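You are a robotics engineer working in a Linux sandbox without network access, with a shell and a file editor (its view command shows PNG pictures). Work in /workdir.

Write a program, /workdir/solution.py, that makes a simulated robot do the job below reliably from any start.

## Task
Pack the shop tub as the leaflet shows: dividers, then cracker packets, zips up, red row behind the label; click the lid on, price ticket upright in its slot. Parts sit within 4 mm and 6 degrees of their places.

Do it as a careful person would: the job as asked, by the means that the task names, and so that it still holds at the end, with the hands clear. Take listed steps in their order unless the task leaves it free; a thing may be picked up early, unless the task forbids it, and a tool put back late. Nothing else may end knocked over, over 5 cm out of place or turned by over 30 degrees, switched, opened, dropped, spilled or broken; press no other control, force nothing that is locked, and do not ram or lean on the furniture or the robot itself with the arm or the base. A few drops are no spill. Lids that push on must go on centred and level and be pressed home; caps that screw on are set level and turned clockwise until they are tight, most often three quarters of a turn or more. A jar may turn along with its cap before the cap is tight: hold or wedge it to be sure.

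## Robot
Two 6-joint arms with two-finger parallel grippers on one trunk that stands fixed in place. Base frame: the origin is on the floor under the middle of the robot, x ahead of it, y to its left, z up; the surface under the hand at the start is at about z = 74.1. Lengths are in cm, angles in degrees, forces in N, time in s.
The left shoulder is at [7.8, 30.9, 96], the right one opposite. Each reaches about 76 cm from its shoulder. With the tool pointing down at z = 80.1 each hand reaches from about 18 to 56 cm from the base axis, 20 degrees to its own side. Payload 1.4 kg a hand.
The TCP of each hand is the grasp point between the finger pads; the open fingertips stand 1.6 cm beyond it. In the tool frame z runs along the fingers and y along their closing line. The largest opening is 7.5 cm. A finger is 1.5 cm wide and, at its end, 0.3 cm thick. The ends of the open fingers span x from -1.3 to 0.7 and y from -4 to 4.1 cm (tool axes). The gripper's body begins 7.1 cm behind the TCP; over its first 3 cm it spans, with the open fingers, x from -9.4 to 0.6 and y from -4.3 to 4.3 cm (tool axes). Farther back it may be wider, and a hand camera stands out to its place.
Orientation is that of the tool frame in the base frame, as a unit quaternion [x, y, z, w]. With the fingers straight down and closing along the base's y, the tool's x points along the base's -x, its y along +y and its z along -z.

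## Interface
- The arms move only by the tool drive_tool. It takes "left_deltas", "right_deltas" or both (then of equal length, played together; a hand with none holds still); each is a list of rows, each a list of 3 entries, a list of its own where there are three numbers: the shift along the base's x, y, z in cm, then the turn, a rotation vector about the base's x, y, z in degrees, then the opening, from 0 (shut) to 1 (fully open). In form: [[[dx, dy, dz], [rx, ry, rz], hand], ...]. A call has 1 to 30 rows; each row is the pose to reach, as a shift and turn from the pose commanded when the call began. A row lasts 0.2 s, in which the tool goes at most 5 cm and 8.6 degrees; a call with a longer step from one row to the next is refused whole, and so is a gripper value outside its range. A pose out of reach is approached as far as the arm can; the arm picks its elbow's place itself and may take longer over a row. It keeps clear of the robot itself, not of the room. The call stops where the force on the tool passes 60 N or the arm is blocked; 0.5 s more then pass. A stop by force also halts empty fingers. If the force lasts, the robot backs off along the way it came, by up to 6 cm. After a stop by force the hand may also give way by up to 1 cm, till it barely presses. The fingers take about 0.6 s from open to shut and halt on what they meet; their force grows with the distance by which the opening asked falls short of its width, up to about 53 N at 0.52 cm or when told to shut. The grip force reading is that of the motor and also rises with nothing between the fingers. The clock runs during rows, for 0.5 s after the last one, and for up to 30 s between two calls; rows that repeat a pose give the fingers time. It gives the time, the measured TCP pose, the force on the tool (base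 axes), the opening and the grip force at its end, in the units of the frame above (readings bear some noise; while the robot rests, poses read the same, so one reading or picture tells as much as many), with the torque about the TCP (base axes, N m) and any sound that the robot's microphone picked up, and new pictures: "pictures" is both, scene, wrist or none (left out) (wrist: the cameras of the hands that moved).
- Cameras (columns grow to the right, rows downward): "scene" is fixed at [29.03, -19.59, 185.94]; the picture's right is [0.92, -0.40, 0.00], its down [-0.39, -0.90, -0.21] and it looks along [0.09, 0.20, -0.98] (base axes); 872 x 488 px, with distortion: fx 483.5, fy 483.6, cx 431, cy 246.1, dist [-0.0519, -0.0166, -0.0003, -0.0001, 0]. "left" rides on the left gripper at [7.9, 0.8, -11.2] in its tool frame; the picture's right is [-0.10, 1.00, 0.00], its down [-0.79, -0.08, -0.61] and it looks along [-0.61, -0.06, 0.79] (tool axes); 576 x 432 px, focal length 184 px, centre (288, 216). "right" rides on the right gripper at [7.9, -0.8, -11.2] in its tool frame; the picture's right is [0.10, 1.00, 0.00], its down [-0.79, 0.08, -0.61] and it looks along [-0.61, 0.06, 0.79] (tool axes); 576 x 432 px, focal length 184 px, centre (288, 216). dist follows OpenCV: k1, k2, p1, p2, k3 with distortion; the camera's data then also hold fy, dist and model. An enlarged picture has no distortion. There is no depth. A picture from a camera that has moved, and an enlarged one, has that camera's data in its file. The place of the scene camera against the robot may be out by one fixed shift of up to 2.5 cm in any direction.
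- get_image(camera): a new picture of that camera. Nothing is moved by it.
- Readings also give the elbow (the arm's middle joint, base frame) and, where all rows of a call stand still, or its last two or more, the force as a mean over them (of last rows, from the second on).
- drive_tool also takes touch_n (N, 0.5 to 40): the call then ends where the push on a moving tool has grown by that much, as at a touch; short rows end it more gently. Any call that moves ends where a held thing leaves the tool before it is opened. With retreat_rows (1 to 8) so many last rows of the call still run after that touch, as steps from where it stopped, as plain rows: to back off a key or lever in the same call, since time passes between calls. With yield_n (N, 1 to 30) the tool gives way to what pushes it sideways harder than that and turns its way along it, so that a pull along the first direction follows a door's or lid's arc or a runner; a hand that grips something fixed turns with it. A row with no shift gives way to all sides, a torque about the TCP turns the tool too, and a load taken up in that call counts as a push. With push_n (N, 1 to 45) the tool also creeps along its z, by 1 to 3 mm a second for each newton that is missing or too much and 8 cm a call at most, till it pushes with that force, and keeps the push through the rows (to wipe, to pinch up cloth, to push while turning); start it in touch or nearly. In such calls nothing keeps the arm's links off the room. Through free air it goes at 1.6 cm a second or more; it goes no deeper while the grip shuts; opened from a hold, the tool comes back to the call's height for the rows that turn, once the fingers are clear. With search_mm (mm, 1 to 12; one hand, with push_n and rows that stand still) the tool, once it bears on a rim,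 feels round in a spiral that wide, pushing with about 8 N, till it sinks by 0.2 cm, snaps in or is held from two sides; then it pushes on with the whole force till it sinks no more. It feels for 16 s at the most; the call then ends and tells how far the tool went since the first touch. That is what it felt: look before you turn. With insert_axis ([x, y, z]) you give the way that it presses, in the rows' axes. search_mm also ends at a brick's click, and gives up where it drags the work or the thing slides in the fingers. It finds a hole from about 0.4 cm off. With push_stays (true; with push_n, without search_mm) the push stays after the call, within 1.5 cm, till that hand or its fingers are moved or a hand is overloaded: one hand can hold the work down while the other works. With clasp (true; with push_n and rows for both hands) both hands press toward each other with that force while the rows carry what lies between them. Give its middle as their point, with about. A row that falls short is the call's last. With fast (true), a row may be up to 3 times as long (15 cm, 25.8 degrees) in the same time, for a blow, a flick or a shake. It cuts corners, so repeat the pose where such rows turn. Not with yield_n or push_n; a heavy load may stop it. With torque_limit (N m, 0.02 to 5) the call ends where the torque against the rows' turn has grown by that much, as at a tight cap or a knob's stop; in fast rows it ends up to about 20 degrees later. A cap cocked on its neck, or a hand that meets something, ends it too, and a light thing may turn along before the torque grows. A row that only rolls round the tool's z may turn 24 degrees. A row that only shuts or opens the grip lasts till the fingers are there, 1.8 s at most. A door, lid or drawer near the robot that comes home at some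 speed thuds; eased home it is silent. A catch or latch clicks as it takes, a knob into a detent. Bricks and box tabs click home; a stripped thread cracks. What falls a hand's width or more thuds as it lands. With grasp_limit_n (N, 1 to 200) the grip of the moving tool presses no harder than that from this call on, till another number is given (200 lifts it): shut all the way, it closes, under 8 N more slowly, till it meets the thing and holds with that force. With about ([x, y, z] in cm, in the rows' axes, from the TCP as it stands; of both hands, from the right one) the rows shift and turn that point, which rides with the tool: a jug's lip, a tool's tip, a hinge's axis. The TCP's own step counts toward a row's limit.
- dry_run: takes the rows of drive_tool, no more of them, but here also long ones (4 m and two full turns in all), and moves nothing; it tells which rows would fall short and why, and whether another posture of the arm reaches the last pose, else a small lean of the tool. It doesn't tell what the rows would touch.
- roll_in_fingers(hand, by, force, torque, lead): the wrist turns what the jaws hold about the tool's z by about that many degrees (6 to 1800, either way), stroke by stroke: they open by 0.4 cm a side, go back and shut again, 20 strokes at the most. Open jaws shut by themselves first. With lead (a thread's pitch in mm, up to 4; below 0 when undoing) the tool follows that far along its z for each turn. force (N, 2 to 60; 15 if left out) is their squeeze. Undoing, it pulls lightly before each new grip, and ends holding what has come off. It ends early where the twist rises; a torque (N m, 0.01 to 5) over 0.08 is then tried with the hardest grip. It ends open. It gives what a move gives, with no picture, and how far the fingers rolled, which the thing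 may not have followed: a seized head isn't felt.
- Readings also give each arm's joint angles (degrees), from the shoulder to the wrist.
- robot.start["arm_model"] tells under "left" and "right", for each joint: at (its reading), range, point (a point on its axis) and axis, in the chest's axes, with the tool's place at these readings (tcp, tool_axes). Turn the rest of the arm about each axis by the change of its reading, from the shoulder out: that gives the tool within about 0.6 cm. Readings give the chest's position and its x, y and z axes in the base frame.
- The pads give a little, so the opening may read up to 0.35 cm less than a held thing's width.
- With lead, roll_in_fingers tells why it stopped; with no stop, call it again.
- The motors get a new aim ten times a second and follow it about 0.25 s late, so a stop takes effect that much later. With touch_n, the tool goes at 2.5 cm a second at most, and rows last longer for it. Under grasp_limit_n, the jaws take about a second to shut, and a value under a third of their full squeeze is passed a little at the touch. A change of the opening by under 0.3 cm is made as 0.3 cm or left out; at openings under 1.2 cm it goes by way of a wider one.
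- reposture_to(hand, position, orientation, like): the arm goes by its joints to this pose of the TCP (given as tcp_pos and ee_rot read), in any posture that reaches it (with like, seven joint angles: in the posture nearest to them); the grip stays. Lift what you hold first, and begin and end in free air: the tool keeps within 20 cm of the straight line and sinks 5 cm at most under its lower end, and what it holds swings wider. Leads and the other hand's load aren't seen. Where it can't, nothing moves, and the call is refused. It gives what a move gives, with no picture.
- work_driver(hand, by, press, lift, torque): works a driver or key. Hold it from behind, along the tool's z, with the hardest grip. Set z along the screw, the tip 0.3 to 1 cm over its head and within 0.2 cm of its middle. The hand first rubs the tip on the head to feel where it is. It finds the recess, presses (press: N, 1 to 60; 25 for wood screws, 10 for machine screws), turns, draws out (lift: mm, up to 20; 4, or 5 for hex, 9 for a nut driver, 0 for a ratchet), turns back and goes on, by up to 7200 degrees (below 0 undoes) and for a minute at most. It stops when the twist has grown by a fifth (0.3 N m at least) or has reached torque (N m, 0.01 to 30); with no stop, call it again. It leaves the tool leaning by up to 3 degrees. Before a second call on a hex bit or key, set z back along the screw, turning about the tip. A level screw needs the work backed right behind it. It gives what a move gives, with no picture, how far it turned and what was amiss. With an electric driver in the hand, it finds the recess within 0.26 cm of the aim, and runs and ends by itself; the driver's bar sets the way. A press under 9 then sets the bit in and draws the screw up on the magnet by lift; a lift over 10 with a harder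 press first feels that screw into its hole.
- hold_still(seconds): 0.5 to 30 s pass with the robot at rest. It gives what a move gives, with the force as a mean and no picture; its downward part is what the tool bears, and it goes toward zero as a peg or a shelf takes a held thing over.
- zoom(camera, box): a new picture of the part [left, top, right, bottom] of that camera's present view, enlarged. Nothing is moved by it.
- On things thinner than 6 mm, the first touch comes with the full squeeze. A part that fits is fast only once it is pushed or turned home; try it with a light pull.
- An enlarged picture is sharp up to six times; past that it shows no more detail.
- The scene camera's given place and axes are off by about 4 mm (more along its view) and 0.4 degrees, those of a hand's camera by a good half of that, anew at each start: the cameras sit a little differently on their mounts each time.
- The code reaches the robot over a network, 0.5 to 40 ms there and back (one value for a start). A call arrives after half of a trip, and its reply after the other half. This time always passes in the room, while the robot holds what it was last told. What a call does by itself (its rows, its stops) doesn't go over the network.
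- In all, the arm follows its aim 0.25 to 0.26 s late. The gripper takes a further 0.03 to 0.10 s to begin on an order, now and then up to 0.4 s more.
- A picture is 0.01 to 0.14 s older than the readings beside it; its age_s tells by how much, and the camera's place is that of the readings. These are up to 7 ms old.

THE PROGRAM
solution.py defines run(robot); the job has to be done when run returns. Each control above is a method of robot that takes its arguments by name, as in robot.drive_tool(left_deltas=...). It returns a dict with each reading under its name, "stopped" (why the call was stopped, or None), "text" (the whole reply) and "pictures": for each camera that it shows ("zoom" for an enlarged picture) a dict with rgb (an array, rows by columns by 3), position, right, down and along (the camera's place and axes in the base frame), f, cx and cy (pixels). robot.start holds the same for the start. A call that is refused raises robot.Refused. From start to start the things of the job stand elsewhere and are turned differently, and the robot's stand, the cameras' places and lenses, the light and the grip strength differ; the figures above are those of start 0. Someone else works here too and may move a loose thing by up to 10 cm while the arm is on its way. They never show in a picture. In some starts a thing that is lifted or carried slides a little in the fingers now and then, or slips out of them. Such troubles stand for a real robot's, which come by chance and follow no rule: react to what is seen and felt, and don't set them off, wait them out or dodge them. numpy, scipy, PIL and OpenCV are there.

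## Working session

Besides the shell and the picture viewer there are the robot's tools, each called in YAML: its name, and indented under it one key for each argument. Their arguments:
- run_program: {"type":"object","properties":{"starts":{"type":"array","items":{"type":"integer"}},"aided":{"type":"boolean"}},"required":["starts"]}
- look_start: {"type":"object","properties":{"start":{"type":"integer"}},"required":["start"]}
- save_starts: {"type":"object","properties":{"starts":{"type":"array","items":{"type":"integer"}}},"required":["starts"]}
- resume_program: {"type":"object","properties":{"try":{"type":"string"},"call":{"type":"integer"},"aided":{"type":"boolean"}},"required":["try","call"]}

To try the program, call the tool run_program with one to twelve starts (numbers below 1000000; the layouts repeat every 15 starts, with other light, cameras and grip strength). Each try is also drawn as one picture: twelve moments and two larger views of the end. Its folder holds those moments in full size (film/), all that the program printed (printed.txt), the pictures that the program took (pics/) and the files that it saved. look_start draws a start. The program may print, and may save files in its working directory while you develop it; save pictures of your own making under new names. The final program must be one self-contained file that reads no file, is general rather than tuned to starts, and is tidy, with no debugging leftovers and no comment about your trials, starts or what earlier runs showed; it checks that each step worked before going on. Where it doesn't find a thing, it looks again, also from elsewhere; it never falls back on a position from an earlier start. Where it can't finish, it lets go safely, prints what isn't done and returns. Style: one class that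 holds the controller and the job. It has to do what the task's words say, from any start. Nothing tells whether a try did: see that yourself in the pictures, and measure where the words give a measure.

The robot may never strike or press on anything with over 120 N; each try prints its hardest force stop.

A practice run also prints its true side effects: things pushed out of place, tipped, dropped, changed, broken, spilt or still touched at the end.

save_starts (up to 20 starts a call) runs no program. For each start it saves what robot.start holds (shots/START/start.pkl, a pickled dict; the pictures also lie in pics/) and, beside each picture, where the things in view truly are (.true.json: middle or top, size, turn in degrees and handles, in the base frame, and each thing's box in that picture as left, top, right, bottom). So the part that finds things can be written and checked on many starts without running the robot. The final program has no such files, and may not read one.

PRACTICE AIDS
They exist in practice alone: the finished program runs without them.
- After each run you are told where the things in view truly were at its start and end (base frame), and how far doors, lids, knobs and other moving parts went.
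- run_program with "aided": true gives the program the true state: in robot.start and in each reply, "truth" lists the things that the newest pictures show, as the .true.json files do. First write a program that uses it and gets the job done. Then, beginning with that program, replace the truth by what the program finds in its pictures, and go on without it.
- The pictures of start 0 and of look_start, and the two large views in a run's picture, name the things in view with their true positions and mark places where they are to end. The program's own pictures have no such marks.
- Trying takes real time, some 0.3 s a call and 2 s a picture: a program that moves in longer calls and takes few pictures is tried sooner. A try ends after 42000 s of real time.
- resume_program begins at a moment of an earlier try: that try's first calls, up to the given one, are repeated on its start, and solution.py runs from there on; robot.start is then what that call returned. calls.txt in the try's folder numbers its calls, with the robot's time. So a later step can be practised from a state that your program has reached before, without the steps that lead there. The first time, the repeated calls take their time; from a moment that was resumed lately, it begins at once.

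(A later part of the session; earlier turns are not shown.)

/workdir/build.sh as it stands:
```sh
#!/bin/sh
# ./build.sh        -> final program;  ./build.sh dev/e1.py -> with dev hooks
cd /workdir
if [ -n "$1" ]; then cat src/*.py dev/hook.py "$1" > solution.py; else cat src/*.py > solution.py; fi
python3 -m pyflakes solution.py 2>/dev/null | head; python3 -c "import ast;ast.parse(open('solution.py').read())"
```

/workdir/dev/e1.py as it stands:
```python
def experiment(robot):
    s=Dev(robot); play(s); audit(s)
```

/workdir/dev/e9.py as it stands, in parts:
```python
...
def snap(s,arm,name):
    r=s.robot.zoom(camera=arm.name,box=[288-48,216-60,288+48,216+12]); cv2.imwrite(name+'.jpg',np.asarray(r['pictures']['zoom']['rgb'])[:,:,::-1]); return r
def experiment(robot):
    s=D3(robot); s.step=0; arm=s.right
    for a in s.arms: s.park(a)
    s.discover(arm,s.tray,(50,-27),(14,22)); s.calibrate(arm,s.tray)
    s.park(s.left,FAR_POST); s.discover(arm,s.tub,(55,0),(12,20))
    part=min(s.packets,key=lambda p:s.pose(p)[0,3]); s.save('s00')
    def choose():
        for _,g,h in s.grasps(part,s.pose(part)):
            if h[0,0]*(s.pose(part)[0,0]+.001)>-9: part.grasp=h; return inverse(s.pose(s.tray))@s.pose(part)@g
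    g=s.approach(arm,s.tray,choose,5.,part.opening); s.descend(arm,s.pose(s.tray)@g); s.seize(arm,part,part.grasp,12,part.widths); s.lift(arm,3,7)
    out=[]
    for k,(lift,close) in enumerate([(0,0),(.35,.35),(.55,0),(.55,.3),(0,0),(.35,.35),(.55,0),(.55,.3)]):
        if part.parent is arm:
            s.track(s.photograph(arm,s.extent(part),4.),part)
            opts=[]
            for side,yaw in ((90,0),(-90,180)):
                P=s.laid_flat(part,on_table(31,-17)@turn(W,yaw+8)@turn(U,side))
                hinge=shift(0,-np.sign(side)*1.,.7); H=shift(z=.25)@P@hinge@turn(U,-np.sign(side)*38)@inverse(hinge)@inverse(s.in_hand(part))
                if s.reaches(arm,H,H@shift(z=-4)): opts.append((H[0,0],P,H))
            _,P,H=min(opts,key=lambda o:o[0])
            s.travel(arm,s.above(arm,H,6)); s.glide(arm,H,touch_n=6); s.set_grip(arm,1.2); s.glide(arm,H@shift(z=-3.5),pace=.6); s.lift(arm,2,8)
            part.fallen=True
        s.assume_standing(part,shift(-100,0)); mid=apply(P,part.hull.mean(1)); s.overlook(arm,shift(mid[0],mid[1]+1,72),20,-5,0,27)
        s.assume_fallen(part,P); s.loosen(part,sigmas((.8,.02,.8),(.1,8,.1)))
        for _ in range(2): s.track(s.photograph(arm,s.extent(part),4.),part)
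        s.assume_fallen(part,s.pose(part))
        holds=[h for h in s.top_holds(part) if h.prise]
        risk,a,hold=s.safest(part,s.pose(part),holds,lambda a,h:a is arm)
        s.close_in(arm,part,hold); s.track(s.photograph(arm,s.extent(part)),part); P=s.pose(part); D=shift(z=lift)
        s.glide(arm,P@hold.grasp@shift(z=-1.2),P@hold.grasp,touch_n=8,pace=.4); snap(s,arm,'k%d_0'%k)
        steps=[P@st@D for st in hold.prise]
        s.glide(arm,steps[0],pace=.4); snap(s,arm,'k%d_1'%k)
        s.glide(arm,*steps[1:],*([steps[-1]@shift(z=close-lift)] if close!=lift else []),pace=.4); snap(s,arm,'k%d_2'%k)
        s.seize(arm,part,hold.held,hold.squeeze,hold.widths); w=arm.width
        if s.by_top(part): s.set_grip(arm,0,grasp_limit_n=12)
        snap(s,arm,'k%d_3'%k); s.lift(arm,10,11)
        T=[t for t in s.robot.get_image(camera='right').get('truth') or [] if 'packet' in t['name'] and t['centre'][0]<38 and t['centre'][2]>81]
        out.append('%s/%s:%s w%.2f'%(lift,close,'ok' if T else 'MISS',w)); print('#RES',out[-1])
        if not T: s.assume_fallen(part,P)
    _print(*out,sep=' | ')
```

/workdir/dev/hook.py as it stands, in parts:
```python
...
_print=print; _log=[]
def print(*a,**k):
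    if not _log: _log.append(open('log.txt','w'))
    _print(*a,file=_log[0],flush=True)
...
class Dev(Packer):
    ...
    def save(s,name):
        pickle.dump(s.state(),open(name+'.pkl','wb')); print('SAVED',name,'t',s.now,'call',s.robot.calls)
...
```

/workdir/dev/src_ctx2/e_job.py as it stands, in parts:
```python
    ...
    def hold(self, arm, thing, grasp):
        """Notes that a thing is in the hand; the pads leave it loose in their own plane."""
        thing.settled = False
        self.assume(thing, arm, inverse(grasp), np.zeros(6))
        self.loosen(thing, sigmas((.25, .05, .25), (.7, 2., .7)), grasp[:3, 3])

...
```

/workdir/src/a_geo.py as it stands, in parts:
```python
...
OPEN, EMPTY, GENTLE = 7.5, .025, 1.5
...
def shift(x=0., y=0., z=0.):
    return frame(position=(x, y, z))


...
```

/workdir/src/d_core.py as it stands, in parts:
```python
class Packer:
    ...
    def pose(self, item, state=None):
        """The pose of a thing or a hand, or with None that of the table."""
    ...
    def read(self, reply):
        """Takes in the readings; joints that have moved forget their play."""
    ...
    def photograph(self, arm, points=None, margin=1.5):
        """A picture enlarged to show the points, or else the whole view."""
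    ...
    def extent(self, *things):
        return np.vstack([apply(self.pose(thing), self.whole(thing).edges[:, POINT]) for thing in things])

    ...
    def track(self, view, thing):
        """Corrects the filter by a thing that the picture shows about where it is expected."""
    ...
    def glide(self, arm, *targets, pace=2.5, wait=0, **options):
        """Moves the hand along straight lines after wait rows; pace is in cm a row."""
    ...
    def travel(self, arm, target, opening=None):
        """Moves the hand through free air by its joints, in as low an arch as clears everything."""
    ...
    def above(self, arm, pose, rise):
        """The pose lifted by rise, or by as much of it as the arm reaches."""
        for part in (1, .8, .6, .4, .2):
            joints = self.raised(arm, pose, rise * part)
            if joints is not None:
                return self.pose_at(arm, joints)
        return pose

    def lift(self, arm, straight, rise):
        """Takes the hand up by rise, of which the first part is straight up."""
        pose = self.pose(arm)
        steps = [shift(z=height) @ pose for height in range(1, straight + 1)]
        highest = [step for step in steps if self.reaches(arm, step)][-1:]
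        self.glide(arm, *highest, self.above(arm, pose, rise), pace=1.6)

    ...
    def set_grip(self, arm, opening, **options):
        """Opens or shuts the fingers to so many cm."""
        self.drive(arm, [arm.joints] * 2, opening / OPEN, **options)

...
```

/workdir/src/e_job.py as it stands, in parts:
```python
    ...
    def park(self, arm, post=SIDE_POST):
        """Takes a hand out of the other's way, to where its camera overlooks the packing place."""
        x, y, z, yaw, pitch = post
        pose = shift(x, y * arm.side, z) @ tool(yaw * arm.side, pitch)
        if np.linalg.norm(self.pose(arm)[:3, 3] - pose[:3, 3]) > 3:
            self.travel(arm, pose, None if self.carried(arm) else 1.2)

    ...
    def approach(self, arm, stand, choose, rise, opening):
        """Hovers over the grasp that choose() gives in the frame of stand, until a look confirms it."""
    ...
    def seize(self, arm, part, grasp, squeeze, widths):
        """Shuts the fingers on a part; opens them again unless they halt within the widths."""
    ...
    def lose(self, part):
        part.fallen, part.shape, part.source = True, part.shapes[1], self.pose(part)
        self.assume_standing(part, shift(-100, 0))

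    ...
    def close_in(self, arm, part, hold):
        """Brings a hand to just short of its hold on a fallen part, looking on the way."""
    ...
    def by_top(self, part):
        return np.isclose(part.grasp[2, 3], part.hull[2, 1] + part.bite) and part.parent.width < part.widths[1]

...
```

View /tmp/c.png

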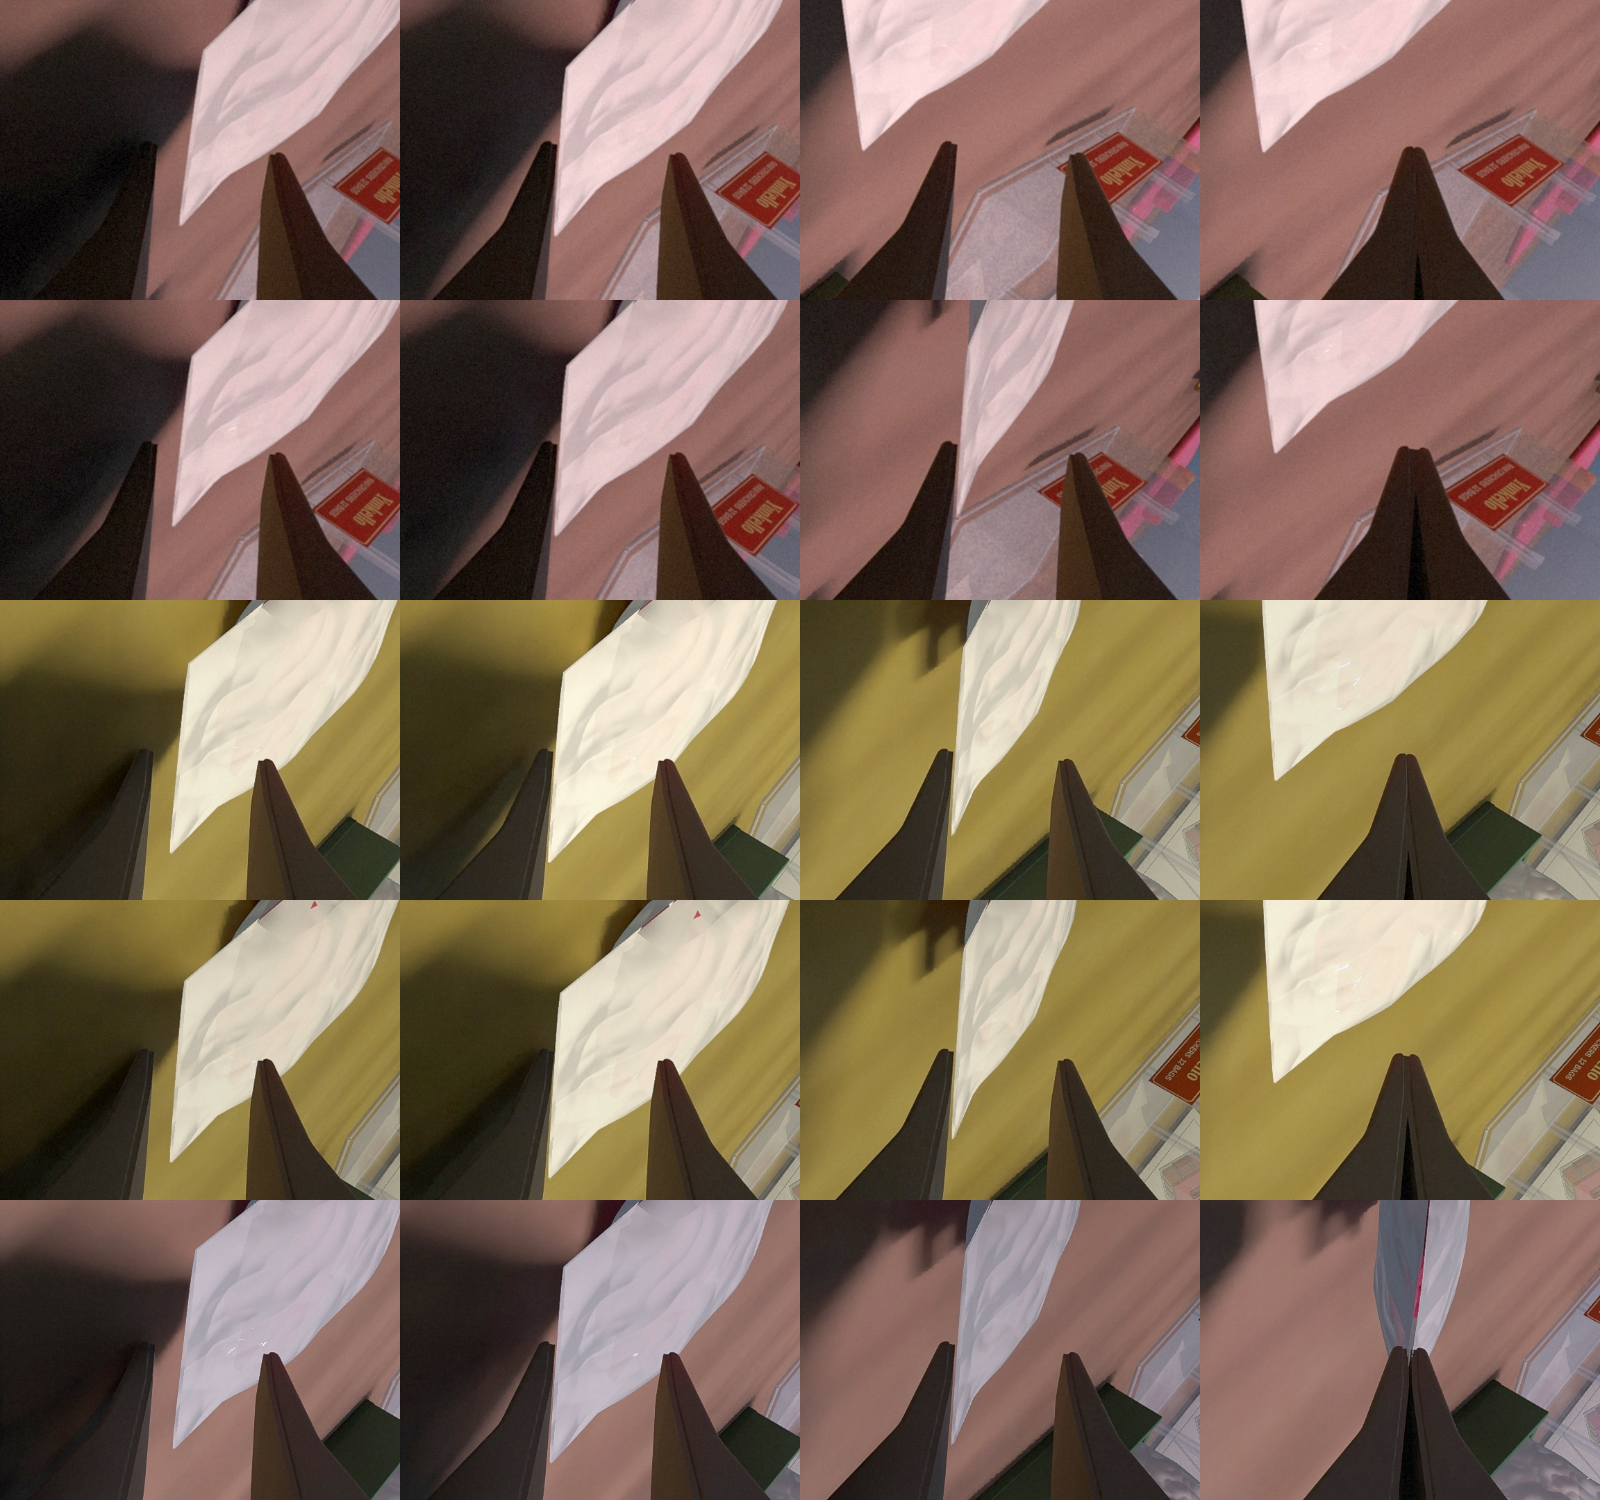

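```bash
cd /workdir; python3 - <<'E'
s=open('dev/e9.py').read()
s=s.replace("for k,(lift,close) in enumerate([(0,0),(.35,.35),(.55,0),(.55,.3),(0,0),(.35,.35),(.55,0),(.55,.3)]):","for k,(lift,close) in enumerate([(.35,'A'),(.35,'C'),(.35,'B'),(.35,'E'),(0,'A'),(0,'C')]*2):")
i=s.index("        s.glide(arm,P@hold.grasp@shift(z=-1.2)"); j=s.index("        T=[t for t in s.robot.get_image(camera='right')")
s=s[:i]+'''        s.glide(arm,P@hold.grasp@shift(z=-1.2),P@hold.grasp,touch_n=8,pace=.4)
        steps=[P@st@D for st in hold.prise]
        try:
            if close in 'AB':
                s.glide(arm,*steps[:1+(close=='B')],pace=.4); s.set_grip(arm,0,grasp_limit_n=GENTLE)
            elif close=='C':
                s.glide(arm,steps[0],pace=.4); s.glide(arm,*steps[1:],steps[-1],pace=.5,grip=0,grasp_limit_n=GENTLE)
            else:
                s.glide(arm,steps[0],pace=.4); s.glide(arm,*(st@shift(z=.25*(n+1)) for n,st in enumerate(steps[1:]+steps[-1:]*2)),pace=1.2,grip=0,grasp_limit_n=GENTLE)
            w0=arm.width; F=arm.force[2]; snap(s,arm,'k%d_3'%k)
            s.glide(arm,steps[-1],shift(z=2)@steps[-1],pace=.6)
        except Slipped: print('#SLIPPED'); w0=F=-1
        s.seize(arm,part,hold.held,hold.squeeze,hold.widths); w=arm.width
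        if s.by_top(part): s.set_grip(arm,0,grasp_limit_n=12)
        with suppress(Slipped): s.lift(arm,7,8)
'''+s[j:]
s=s.replace("'%s/%s:%s w%.2f'%(lift,close,'ok' if T else 'MISS',w)","'%s%s:%s w%.2f>%.2f F%.0f'%(lift,close,'ok' if T else 'MISS',w0,w,F)")
s=s.replace("    _print(*out,sep=' | ')","").replace("print('#RES',out[-1])","print('#RES',out[-1]); _print(out[-1],end=' | ')")
open('dev/e9.py','w').write(s)
E
./build.sh dev/e9.py
```

```text
(no output)
```

run_program:
  starts: [218,222,189]
  aided: true

```text
start 218: the program ran to its end; ended at 58 s after 26 calls; force stops 0; side effects: none; picture: runs/160_start218/film.png
truly, at the start (base frame, cm): shop tub middle [53.6, -8.3, 78.6], turned -115.0 degrees; red cracker packet middle [47.3, -33.0, 78.6], turned -92.0 degrees; red cracker packet middle [57.4, -26.5, 78.6], turned -92.0 degrees; red cracker packet middle [42.2, -39.7, 78.6], turned -92.0 degrees; orange cracker packet middle [42.8, -25.9, 78.6], turned -92.0 degrees; orange cracker packet middle [56.8, -40.3, 78.6], turned -92.0 degrees; orange cracker packet middle [52.2, -33.2, 78.6], turned -92.0 degrees; green cracker packet middle [52.5, -26.3, 78.6], turned -92.0 degrees; green cracker packet middle [42.5, -32.8, 78.6], turned -92.0 degrees; green cracker packet middle [51.9, -40.1, 78.6], turned -92.0 degrees; white cracker packet middle [57.1, -33.4, 78.6], turned -92.0 degrees; white cracker packet middle [47.6, -26.1, 78.6], turned -92.0 degrees; white cracker packet middle [47.0, -39.9, 78.6], turned -92.0 degrees; short divider middle [55.2, 31.1, 77.0], turned -123.0 degrees; short divider middle [57.3, 29.7, 77.0], turned -123.0 degrees; long divider middle [59.4, 28.3, 77.0], turned -123.0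 degrees
truly, at the end (base frame, cm): shop tub middle [53.6, -8.3, 78.6], turned -115.0 degrees; red cracker packet middle [47.3, -33.0, 78.6], turned -92.0 degrees; red cracker packet middle [57.4, -26.5, 78.6], turned -92.0 degrees; red cracker packet middle [42.2, -39.7, 78.6], turned -94.0 degrees; orange cracker packet middle [42.8, -25.9, 78.6], turned -92.0 degrees; orange cracker packet middle [56.8, -40.3, 78.6], turned -92.0 degrees; orange cracker packet middle [52.2, -33.2, 78.6], turned -92.0 degrees; green cracker packet middle [52.5, -26.3, 78.6], turned -92.0 degrees; green cracker packet middle [42.5, -32.8, 78.6], turned -92.0 degrees; green cracker packet middle [51.9, -40.1, 78.6], turned -92.0 degrees; white cracker packet middle [57.1, -33.4, 78.6], turned -92.0 degrees; white cracker packet middle [47.6, -26.1, 78.6], turned -92.0 degrees; white cracker packet middle [47.0, -39.9, 78.6], turned -92.0 degrees; short divider middle [55.2, 31.1, 77.0], turned -123.0 degrees; short divider middle [57.3, 29.7, 77.0], turned -123.0 degrees; long divider middle [59.4, 28.3, 77.0], turned -123.0 degrees
-1])@arm.rest; r=Packer.drive(s,arm,path,grip,**o)
                                                 ~~~~~~~~~~~~^^^^^^^^^^^^^^^^^^^^^
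  File "solution.py", line 961, in drive
    raise Slipped('a thing slipped out of the %s hand' % arm.name)
<run_path>.Slipped: a thing slipped out of the right hand

real 74 s

start 222: the program ran to its end; ended at 57 s after 28 calls; force stops 0; side effects: none; picture: runs/160_start222/film.png
truly, at the start (base frame, cm): shop tub middle [52.6, 11.1, 79.6], turned -80.0 degrees; red cracker packet middle [53.4, -13.5, 79.6], turned -93.0 degrees; red cracker packet middle [63.2, -7.2, 79.6], turned -93.0 degrees; red cracker packet middle [48.3, -20.1, 79.6], turned -93.0 degrees; orange cracker packet middle [48.9, -6.6, 79.6], turned -93.0 degrees; orange cracker packet middle [62.6, -20.7, 79.6], turned -93.0 degrees; orange cracker packet middle [58.1, -13.7, 79.6], turned -93.0 degrees; green cracker packet middle [58.4, -7.0, 79.6], turned -93.0 degrees; green cracker packet middle [48.6, -13.3, 79.6], turned -93.0 degrees; green cracker packet middle [57.8, -20.5, 79.6], turned -93.0 degrees; white cracker packet middle [62.9, -14.0, 79.6], turned -93.0 degrees; white cracker packet middle [53.7, -6.8, 79.6], turned -93.0 degrees; white cracker packet middle [53.1, -20.3, 79.6], turned -93.0 degrees; short divider middle [38.2, 49.0, 78.1], turned -87.0 degrees; short divider middle [40.7, 49.1, 78.1], turned -87.0 degrees; long divider middle [43.1, 49.2, 78.1], turned -87.0 degrees
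truly, at the end (base frame, cm): shop tub middle [52.6, 11.1, 79.6], turned -80.0 degrees; red cracker packet middle [53.4, -13.5, 79.6], turned -93.0 degrees; red cracker packet middle [63.2, -7.2, 79.6], turned -93.0 degrees; red cracker packet middle [45.5, -20.7, 79.1], turned -107.0 degrees; orange cracker packet middle [48.9, -6.6, 79.6], turned -93.0 degrees; orange cracker packet middle [62.6, -20.7, 79.6], turned -93.0 degrees; orange cracker packet middle [58.1, -13.7, 79.6], turned -93.0 degrees; green cracker packet middle [58.4, -7.0, 79.6], turned -93.0 degrees; green cracker packet middle [48.6, -13.3, 79.6], turned -93.0 degrees; green cracker packet middle [57.8, -20.5, 79.6], turned -93.0 degrees; white cracker packet middle [62.9, -14.0, 79.6], turned -93.0 degrees; white cracker packet middle [53.7, -6.8, 79.6], turned -93.0 degrees; white cracker packet middle [53.1, -20.3, 79.6], turned -93.0 degrees; short divider middle [38.2, 49.0, 78.1], turned -87.0 degrees; short divider middle [40.7, 49.1, 78.1], turned -87.0 degrees; long divider middle [43.1, 49.2, 78.1], turned -87.0 degrees
-1])@arm.rest; r=Packer.drive(s,arm,path,grip,**o)
                                                 ~~~~~~~~~~~~^^^^^^^^^^^^^^^^^^^^^
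  File "solution.py", line 961, in drive
    raise Slipped('a thing slipped out of the %s hand' % arm.name)
<run_path>.Slipped: a thing slipped out of the right hand

real 71 s

start 189: the program ran to its end; ended at 479 s after 338 calls; force stops 0; side effects: shop bag orange is still touched; picture: runs/160_start189/film.png
truly, at the start (base frame, cm): shop tub middle [57.0, -10.2, 78.5], turned -76.0 degrees; red cracker packet middle [47.0, -38.2, 78.5], turned -68.0 degrees; red cracker packet middle [53.6, -28.0, 78.5], turned -68.0 degrees; red cracker packet middle [45.0, -46.7, 78.5], turned -68.0 degrees; orange cracker packet middle [39.7, -33.5, 78.5], turned -68.0 degrees; orange cracker packet middle [58.9, -41.1, 78.5], turned -68.0 degrees; orange cracker packet middle [51.6, -36.4, 78.5], turned -68.0 degrees; green cracker packet middle [49.0, -29.8, 78.5], turned -68.0 degrees; green cracker packet middle [42.4, -40.1, 78.5], turned -68.0 degrees; green cracker packet middle [54.2, -43.0, 78.5], turned -68.0 degrees; white cracker packet middle [56.2, -34.5, 78.5], turned -68.0 degrees; white cracker packet middle [44.3, -31.7, 78.5], turned -68.0 degrees; white cracker packet middle [49.6, -44.8, 78.5], turned -68.0 degrees; short divider middle [50.4, 17.6, 76.8], turned -126.0 degrees; short divider middle [52.5, 16.1, 76.8], turned -126.0 degrees; long divider middle [54.6, 14.6, 76.8], turned -126.0 degrees
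truly, at the end (base frame, cm): shop tub middle [57.0, -10.2, 78.5], turned -76.0 degrees; red cracker packet middle [47.0, -38.2, 78.5], turned -68.0 degrees; red cracker packet middle [53.6, -28.0, 78.5], turned -68.0 degrees; red cracker packet middle [45.0, -46.7, 78.5], turned -68.0 degrees; orange cracker packet middle [30.6, -20.3, 85.7], turned 11.0 degrees; orange cracker packet middle [58.9, -41.1, 78.5], turned -68.0 degrees; orange cracker packet middle [51.6, -36.4, 78.5], turned -68.0 degrees; green cracker packet middle [49.0, -29.8, 78.5], turned -68.0 degrees; green cracker packet middle [42.4, -40.1, 78.5], turned -68.0 degrees; green cracker packet middle [54.2, -43.0, 78.5], turned -68.0 degrees; white cracker packet middle [56.2, -34.5, 78.5], turned -68.0 degrees; white cracker packet middle [44.3, -31.7, 78.5], turned -68.0 degrees; white cracker packet middle [49.6, -44.8, 78.5], turned -68.0 degrees; short divider middle [50.4, 17.6, 76.8], turned -126.0 degrees; short divider middle [52.5, 16.1, 76.8], turned -126.0 degrees; long divider middle [54.6, 14.6, 76.8], turned -126.0 degrees
0.35A:ok w0.35>0.05 F3 | 0.35C:ok w0.05>0.05 F0 | 0.35B:ok w0.07>0.05 F3 | 0.35E:ok w0.08>0.05 F3 | 0A:ok w0.29>0.05 F1 | 0C:ok w0.07>0.07 F1 | 0.35A:ok w0.35>0.05 F2 | 0.35C:ok w0.05>0.04 F2 | 0.35B:ok w0.14>0.08 F3 | 0.35E:ok w0.27>0.05 F0 | 0A:ok w0.34>0.05 F1 | 0C:ok w0.07>0.07 F0 | real 617 s
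```

```bash
cd /workdir; python3 - <<'E'
s=open('dev/e9.py').read()
s=s.replace("[(.35,'A'),(.35,'C'),(.35,'B'),(.35,'E'),(0,'A'),(0,'C')]*2","[(.35,'A'),(.35,'C'),(.35,'B'),(.35,'E')]*2")
old=s[s.index("    g=s.approach(arm,s.tray"):s.index("    out=[]")]
s=s.replace(old,"""    for part in sorted(s.packets,key=lambda p:s.pose(p)[0,3]):
        try:
    """+"    "+old.rstrip()+"""; s.park(arm); break
        except Slipped: s.lose(part)
""")
s=s.replace("    part=min(s.packets,key=lambda p:s.pose(p)[0,3]); s.save('s00')\n","")
s=s.replace("snap(s,arm,'k%d_3'%k)","0").replace("for _ in range(2): s.track","for _ in range(1): s.track")
s=s.replace("            s.travel(arm,s.above(arm,H,6)); s.glide(arm,H,touch_n=6); s.set_grip","            with suppress(Slipped): s.travel(arm,s.above(arm,H,3)); s.glide(arm,H,touch_n=6)\n            s.set_grip")
s=s.replace("s.close_in(arm,part,hold);","s.travel(arm,s.above(arm,s.pose(part)@hold.grasp@shift(z=-4),3),hold.opening); s.track(s.photograph(arm,s.extent(part),4.),part); s.glide(arm,s.pose(part)@hold.grasp@shift(z=-2));")
open('dev/e9.py','w').write(s)
E
./build.sh dev/e9.py; tail -n 52 dev/e9.py | head -30; for f in runs/160_start189/{v001.pkl,log.txt,film.png}; do date -r $f; done
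```

```text
    r=s.robot.zoom(camera=arm.name,box=[288-48,216-60,288+48,216+12]); cv2.imwrite(name+'.jpg',np.asarray(r['pictures']['zoom']['rgb'])[:,:,::-1]); return r
def experiment(robot):
    s=D3(robot); s.step=0; arm=s.right
    for a in s.arms: s.park(a)
    s.discover(arm,s.tray,(50,-27),(14,22)); s.calibrate(arm,s.tray)
    s.park(s.left,FAR_POST); s.discover(arm,s.tub,(55,0),(12,20))
    def choose():
        for _,g,h in s.grasps(part,s.pose(part)):
            if h[0,0]*(s.pose(part)[0,0]+.001)>-9: part.grasp=h; return inverse(s.pose(s.tray))@s.pose(part)@g
    for part in sorted(s.packets,key=lambda p:s.pose(p)[0,3]):
        try:
            g=s.approach(arm,s.tray,choose,5.,part.opening); s.descend(arm,s.pose(s.tray)@g); s.seize(arm,part,part.grasp,12,part.widths); s.lift(arm,3,7); s.park(arm); break
        except Slipped: s.lose(part)
    out=[]
    for k,(lift,close) in enumerate([(.35,'A'),(.35,'C'),(.35,'B'),(.35,'E')]*2):
        if part.parent is arm:
            s.track(s.photograph(arm,s.extent(part),4.),part)
            opts=[]
            for side,yaw in ((90,0),(-90,180)):
                P=s.laid_flat(part,on_table(31,-17)@turn(W,yaw+8)@turn(U,side))
                hinge=shift(0,-np.sign(side)*1.,.7); H=shift(z=.25)@P@hinge@turn(U,-np.sign(side)*38)@inverse(hinge)@inverse(s.in_hand(part))
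                if s.reaches(arm,H,H@shift(z=-4)): opts.append((H[0,0],P,H))
            _,P,H=min(opts,key=lambda o:o[0])
            with suppress(Slipped): s.travel(arm,s.above(arm,H,3)); s.glide(arm,H,touch_n=6)
            s.set_grip(arm,1.2); s.glide(arm,H@shift(z=-3.5),pace=.6); s.lift(arm,2,8)
            part.fallen=True
        s.assume_standing(part,shift(-100,0)); mid=apply(P,part.hull.mean(1)); s.overlook(arm,shift(mid[0],mid[1]+1,72),20,-5,0,27)
        s.assume_fallen(part,P); s.loosen(part,sigmas((.8,.02,.8),(.1,8,.1)))
        for _ in range(1): s.track(s.photograph(arm,s.extent(part),4.),part)
        s.assume_fallen(part,s.pose(part))
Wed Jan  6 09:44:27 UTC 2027
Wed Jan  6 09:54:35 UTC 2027
Thu Jan  1 00:00:00 UTC 1970
```

run_program:
  starts: [218,222]
  aided: true

```text
start 218: the program ran to its end; ended at 289 s after 199 calls; force stops 0; side effects: shop bag red is still touched; picture: runs/161_start218/film.png
truly, at the start (base frame, cm): shop tub middle [53.6, -8.3, 78.6], turned -115.0 degrees; red cracker packet middle [47.3, -33.0, 78.6], turned -92.0 degrees; red cracker packet middle [57.4, -26.5, 78.6], turned -92.0 degrees; red cracker packet middle [42.2, -39.7, 78.6], turned -92.0 degrees; orange cracker packet middle [42.8, -25.9, 78.6], turned -92.0 degrees; orange cracker packet middle [56.8, -40.3, 78.6], turned -92.0 degrees; orange cracker packet middle [52.2, -33.2, 78.6], turned -92.0 degrees; green cracker packet middle [52.5, -26.3, 78.6], turned -92.0 degrees; green cracker packet middle [42.5, -32.8, 78.6], turned -92.0 degrees; green cracker packet middle [51.9, -40.1, 78.6], turned -92.0 degrees; white cracker packet middle [57.1, -33.4, 78.6], turned -92.0 degrees; white cracker packet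 middle [47.6, -26.1, 78.6], turned -92.0 degrees; white cracker packet middle [47.0, -39.9, 78.6], turned -92.0 degrees; short divider middle [55.2, 31.1, 77.0], turned -123.0 degrees; short divider middle [57.3, 29.7, 77.0], turned -123.0 degrees; long divider middle [59.4, 28.3, 77.0], turned -123.0 degrees
truly, at the end (base frame, cm): shop tub middle [53.6, -8.3, 78.6], turned -115.0 degrees; red cracker packet middle [47.3, -33.0, 78.6], turned -92.0 degrees; red cracker packet middle [57.4, -26.5, 78.6], turned -92.0 degrees; red cracker packet middle [31.5, -17.9, 85.4], turned -169.0 degrees; orange cracker packet middle [42.8, -25.9, 78.6], turned -92.0 degrees; orange cracker packet middle [56.8, -40.3, 78.6], turned -92.0 degrees; orange cracker packet middle [52.2, -33.2, 78.6], turned -92.0 degrees; green cracker packet middle [52.5, -26.3, 78.6], turned -92.0 degrees; green cracker packet middle [42.5, -32.8, 78.6], turned -92.0 degrees; green cracker packet middle [51.9, -40.1, 78.6], turned -92.0 degrees; white cracker packet middle [57.1, -33.4, 78.6], turned -92.0 degrees; white cracker packet middle [47.6, -26.1, 78.6], turned -92.0 degrees; white cracker packet middle [47.0, -39.9, 78.6], turned -92.0 degrees; short divider middle [55.2, 31.1, 77.0], turned -123.0 degrees; short divider middle [57.3, 29.7, 77.0], turned -123.0 degrees; long divider middle [59.4, 28.3, 77.0], turned -123.0 degrees
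0.35A:ok w0.44>0.06 F-0 | 0.35C:MISS w0.00>0.00 F-1 | 0.35B:MISS w0.00>0.00 F0 | 0.35E:ok w0.08>0.08 F1 | 0.35A:ok w0.30>0.04 F-0 | 0.35C:ok w0.04>0.04 F1 | 0.35B:ok w0.08>0.04 F3 | 0.35E:ok w0.08>0.06 F2 | real 331 s

start 222: the program ran to its end; ended at 279 s after 190 calls; force stops 0; side effects: shop bag red is still touched; picture: runs/161_start222/film.png
truly, at the start (base frame, cm): shop tub middle [52.6, 11.1, 79.6], turned -80.0 degrees; red cracker packet middle [53.4, -13.5, 79.6], turned -93.0 degrees; red cracker packet middle [63.2, -7.2, 79.6], turned -93.0 degrees; red cracker packet middle [48.3, -20.1, 79.6], turned -93.0 degrees; orange cracker packet middle [48.9, -6.6, 79.6], turned -93.0 degrees; orange cracker packet middle [62.6, -20.7, 79.6], turned -93.0 degrees; orange cracker packet middle [58.1, -13.7, 79.6], turned -93.0 degrees; green cracker packet middle [58.4, -7.0, 79.6], turned -93.0 degrees; green cracker packet middle [48.6, -13.3, 79.6], turned -93.0 degrees; green cracker packet middle [57.8, -20.5, 79.6], turned -93.0 degrees; white cracker packet middle [62.9, -14.0, 79.6], turned -93.0 degrees; white cracker packet middle [53.7, -6.8, 79.6], turned -93.0 degrees; white cracker packet middle [53.1, -20.3, 79.6], turned -93.0 degrees; short divider middle [38.2, 49.0, 78.1], turned -87.0 degrees; short divider middle [40.7, 49.1, 78.1], turned -87.0 degrees; long divider middle [43.1, 49.2, 78.1], turned -87.0 degrees
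truly, at the end (base frame, cm): shop tub middle [52.6, 11.1, 79.6], turned -80.0 degrees; red cracker packet middle [53.4, -13.5, 79.6], turned -93.0 degrees; red cracker packet middle [63.2, -7.2, 79.6], turned -93.0 degrees; red cracker packet middle [30.4, -17.0, 86.0], turned -169.0 degrees; orange cracker packet middle [48.9, -6.6, 79.6], turned -93.0 degrees; orange cracker packet middle [62.6, -20.7, 79.6], turned -93.0 degrees; orange cracker packet middle [58.1, -13.7, 79.6], turned -93.0 degrees; green cracker packet middle [58.4, -7.0, 79.6], turned -93.0 degrees; green cracker packet middle [48.6, -13.3, 79.6], turned -93.0 degrees; green cracker packet middle [57.8, -20.5, 79.6], turned -93.0 degrees; white cracker packet middle [62.9, -14.0, 79.6], turned -93.0 degrees; white cracker packet middle [53.7, -6.8, 79.6], turned -93.0 degrees; white cracker packet middle [53.1, -20.3, 79.6], turned -93.0 degrees; short divider middle [38.2, 49.0, 78.1], turned -87.0 degrees; short divider middle [40.7, 49.1, 78.1], turned -87.0 degrees; long divider middle [43.1, 49.2, 78.1], turned -87.0 degrees
0.35A:ok w0.66>0.07 F0 | 0.35C:ok w0.07>0.07 F1 | 0.35B:MISS w0.00>0.00 F1 | 0.35E:ok w0.10>0.07 F3 | 0.35A:ok w0.59>0.07 F0 | 0.35C:ok w0.07>0.07 F1 | 0.35B:ok w0.26>0.07 F3 | 0.35E:ok w0.10>0.07 F1 | real 340 s
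```

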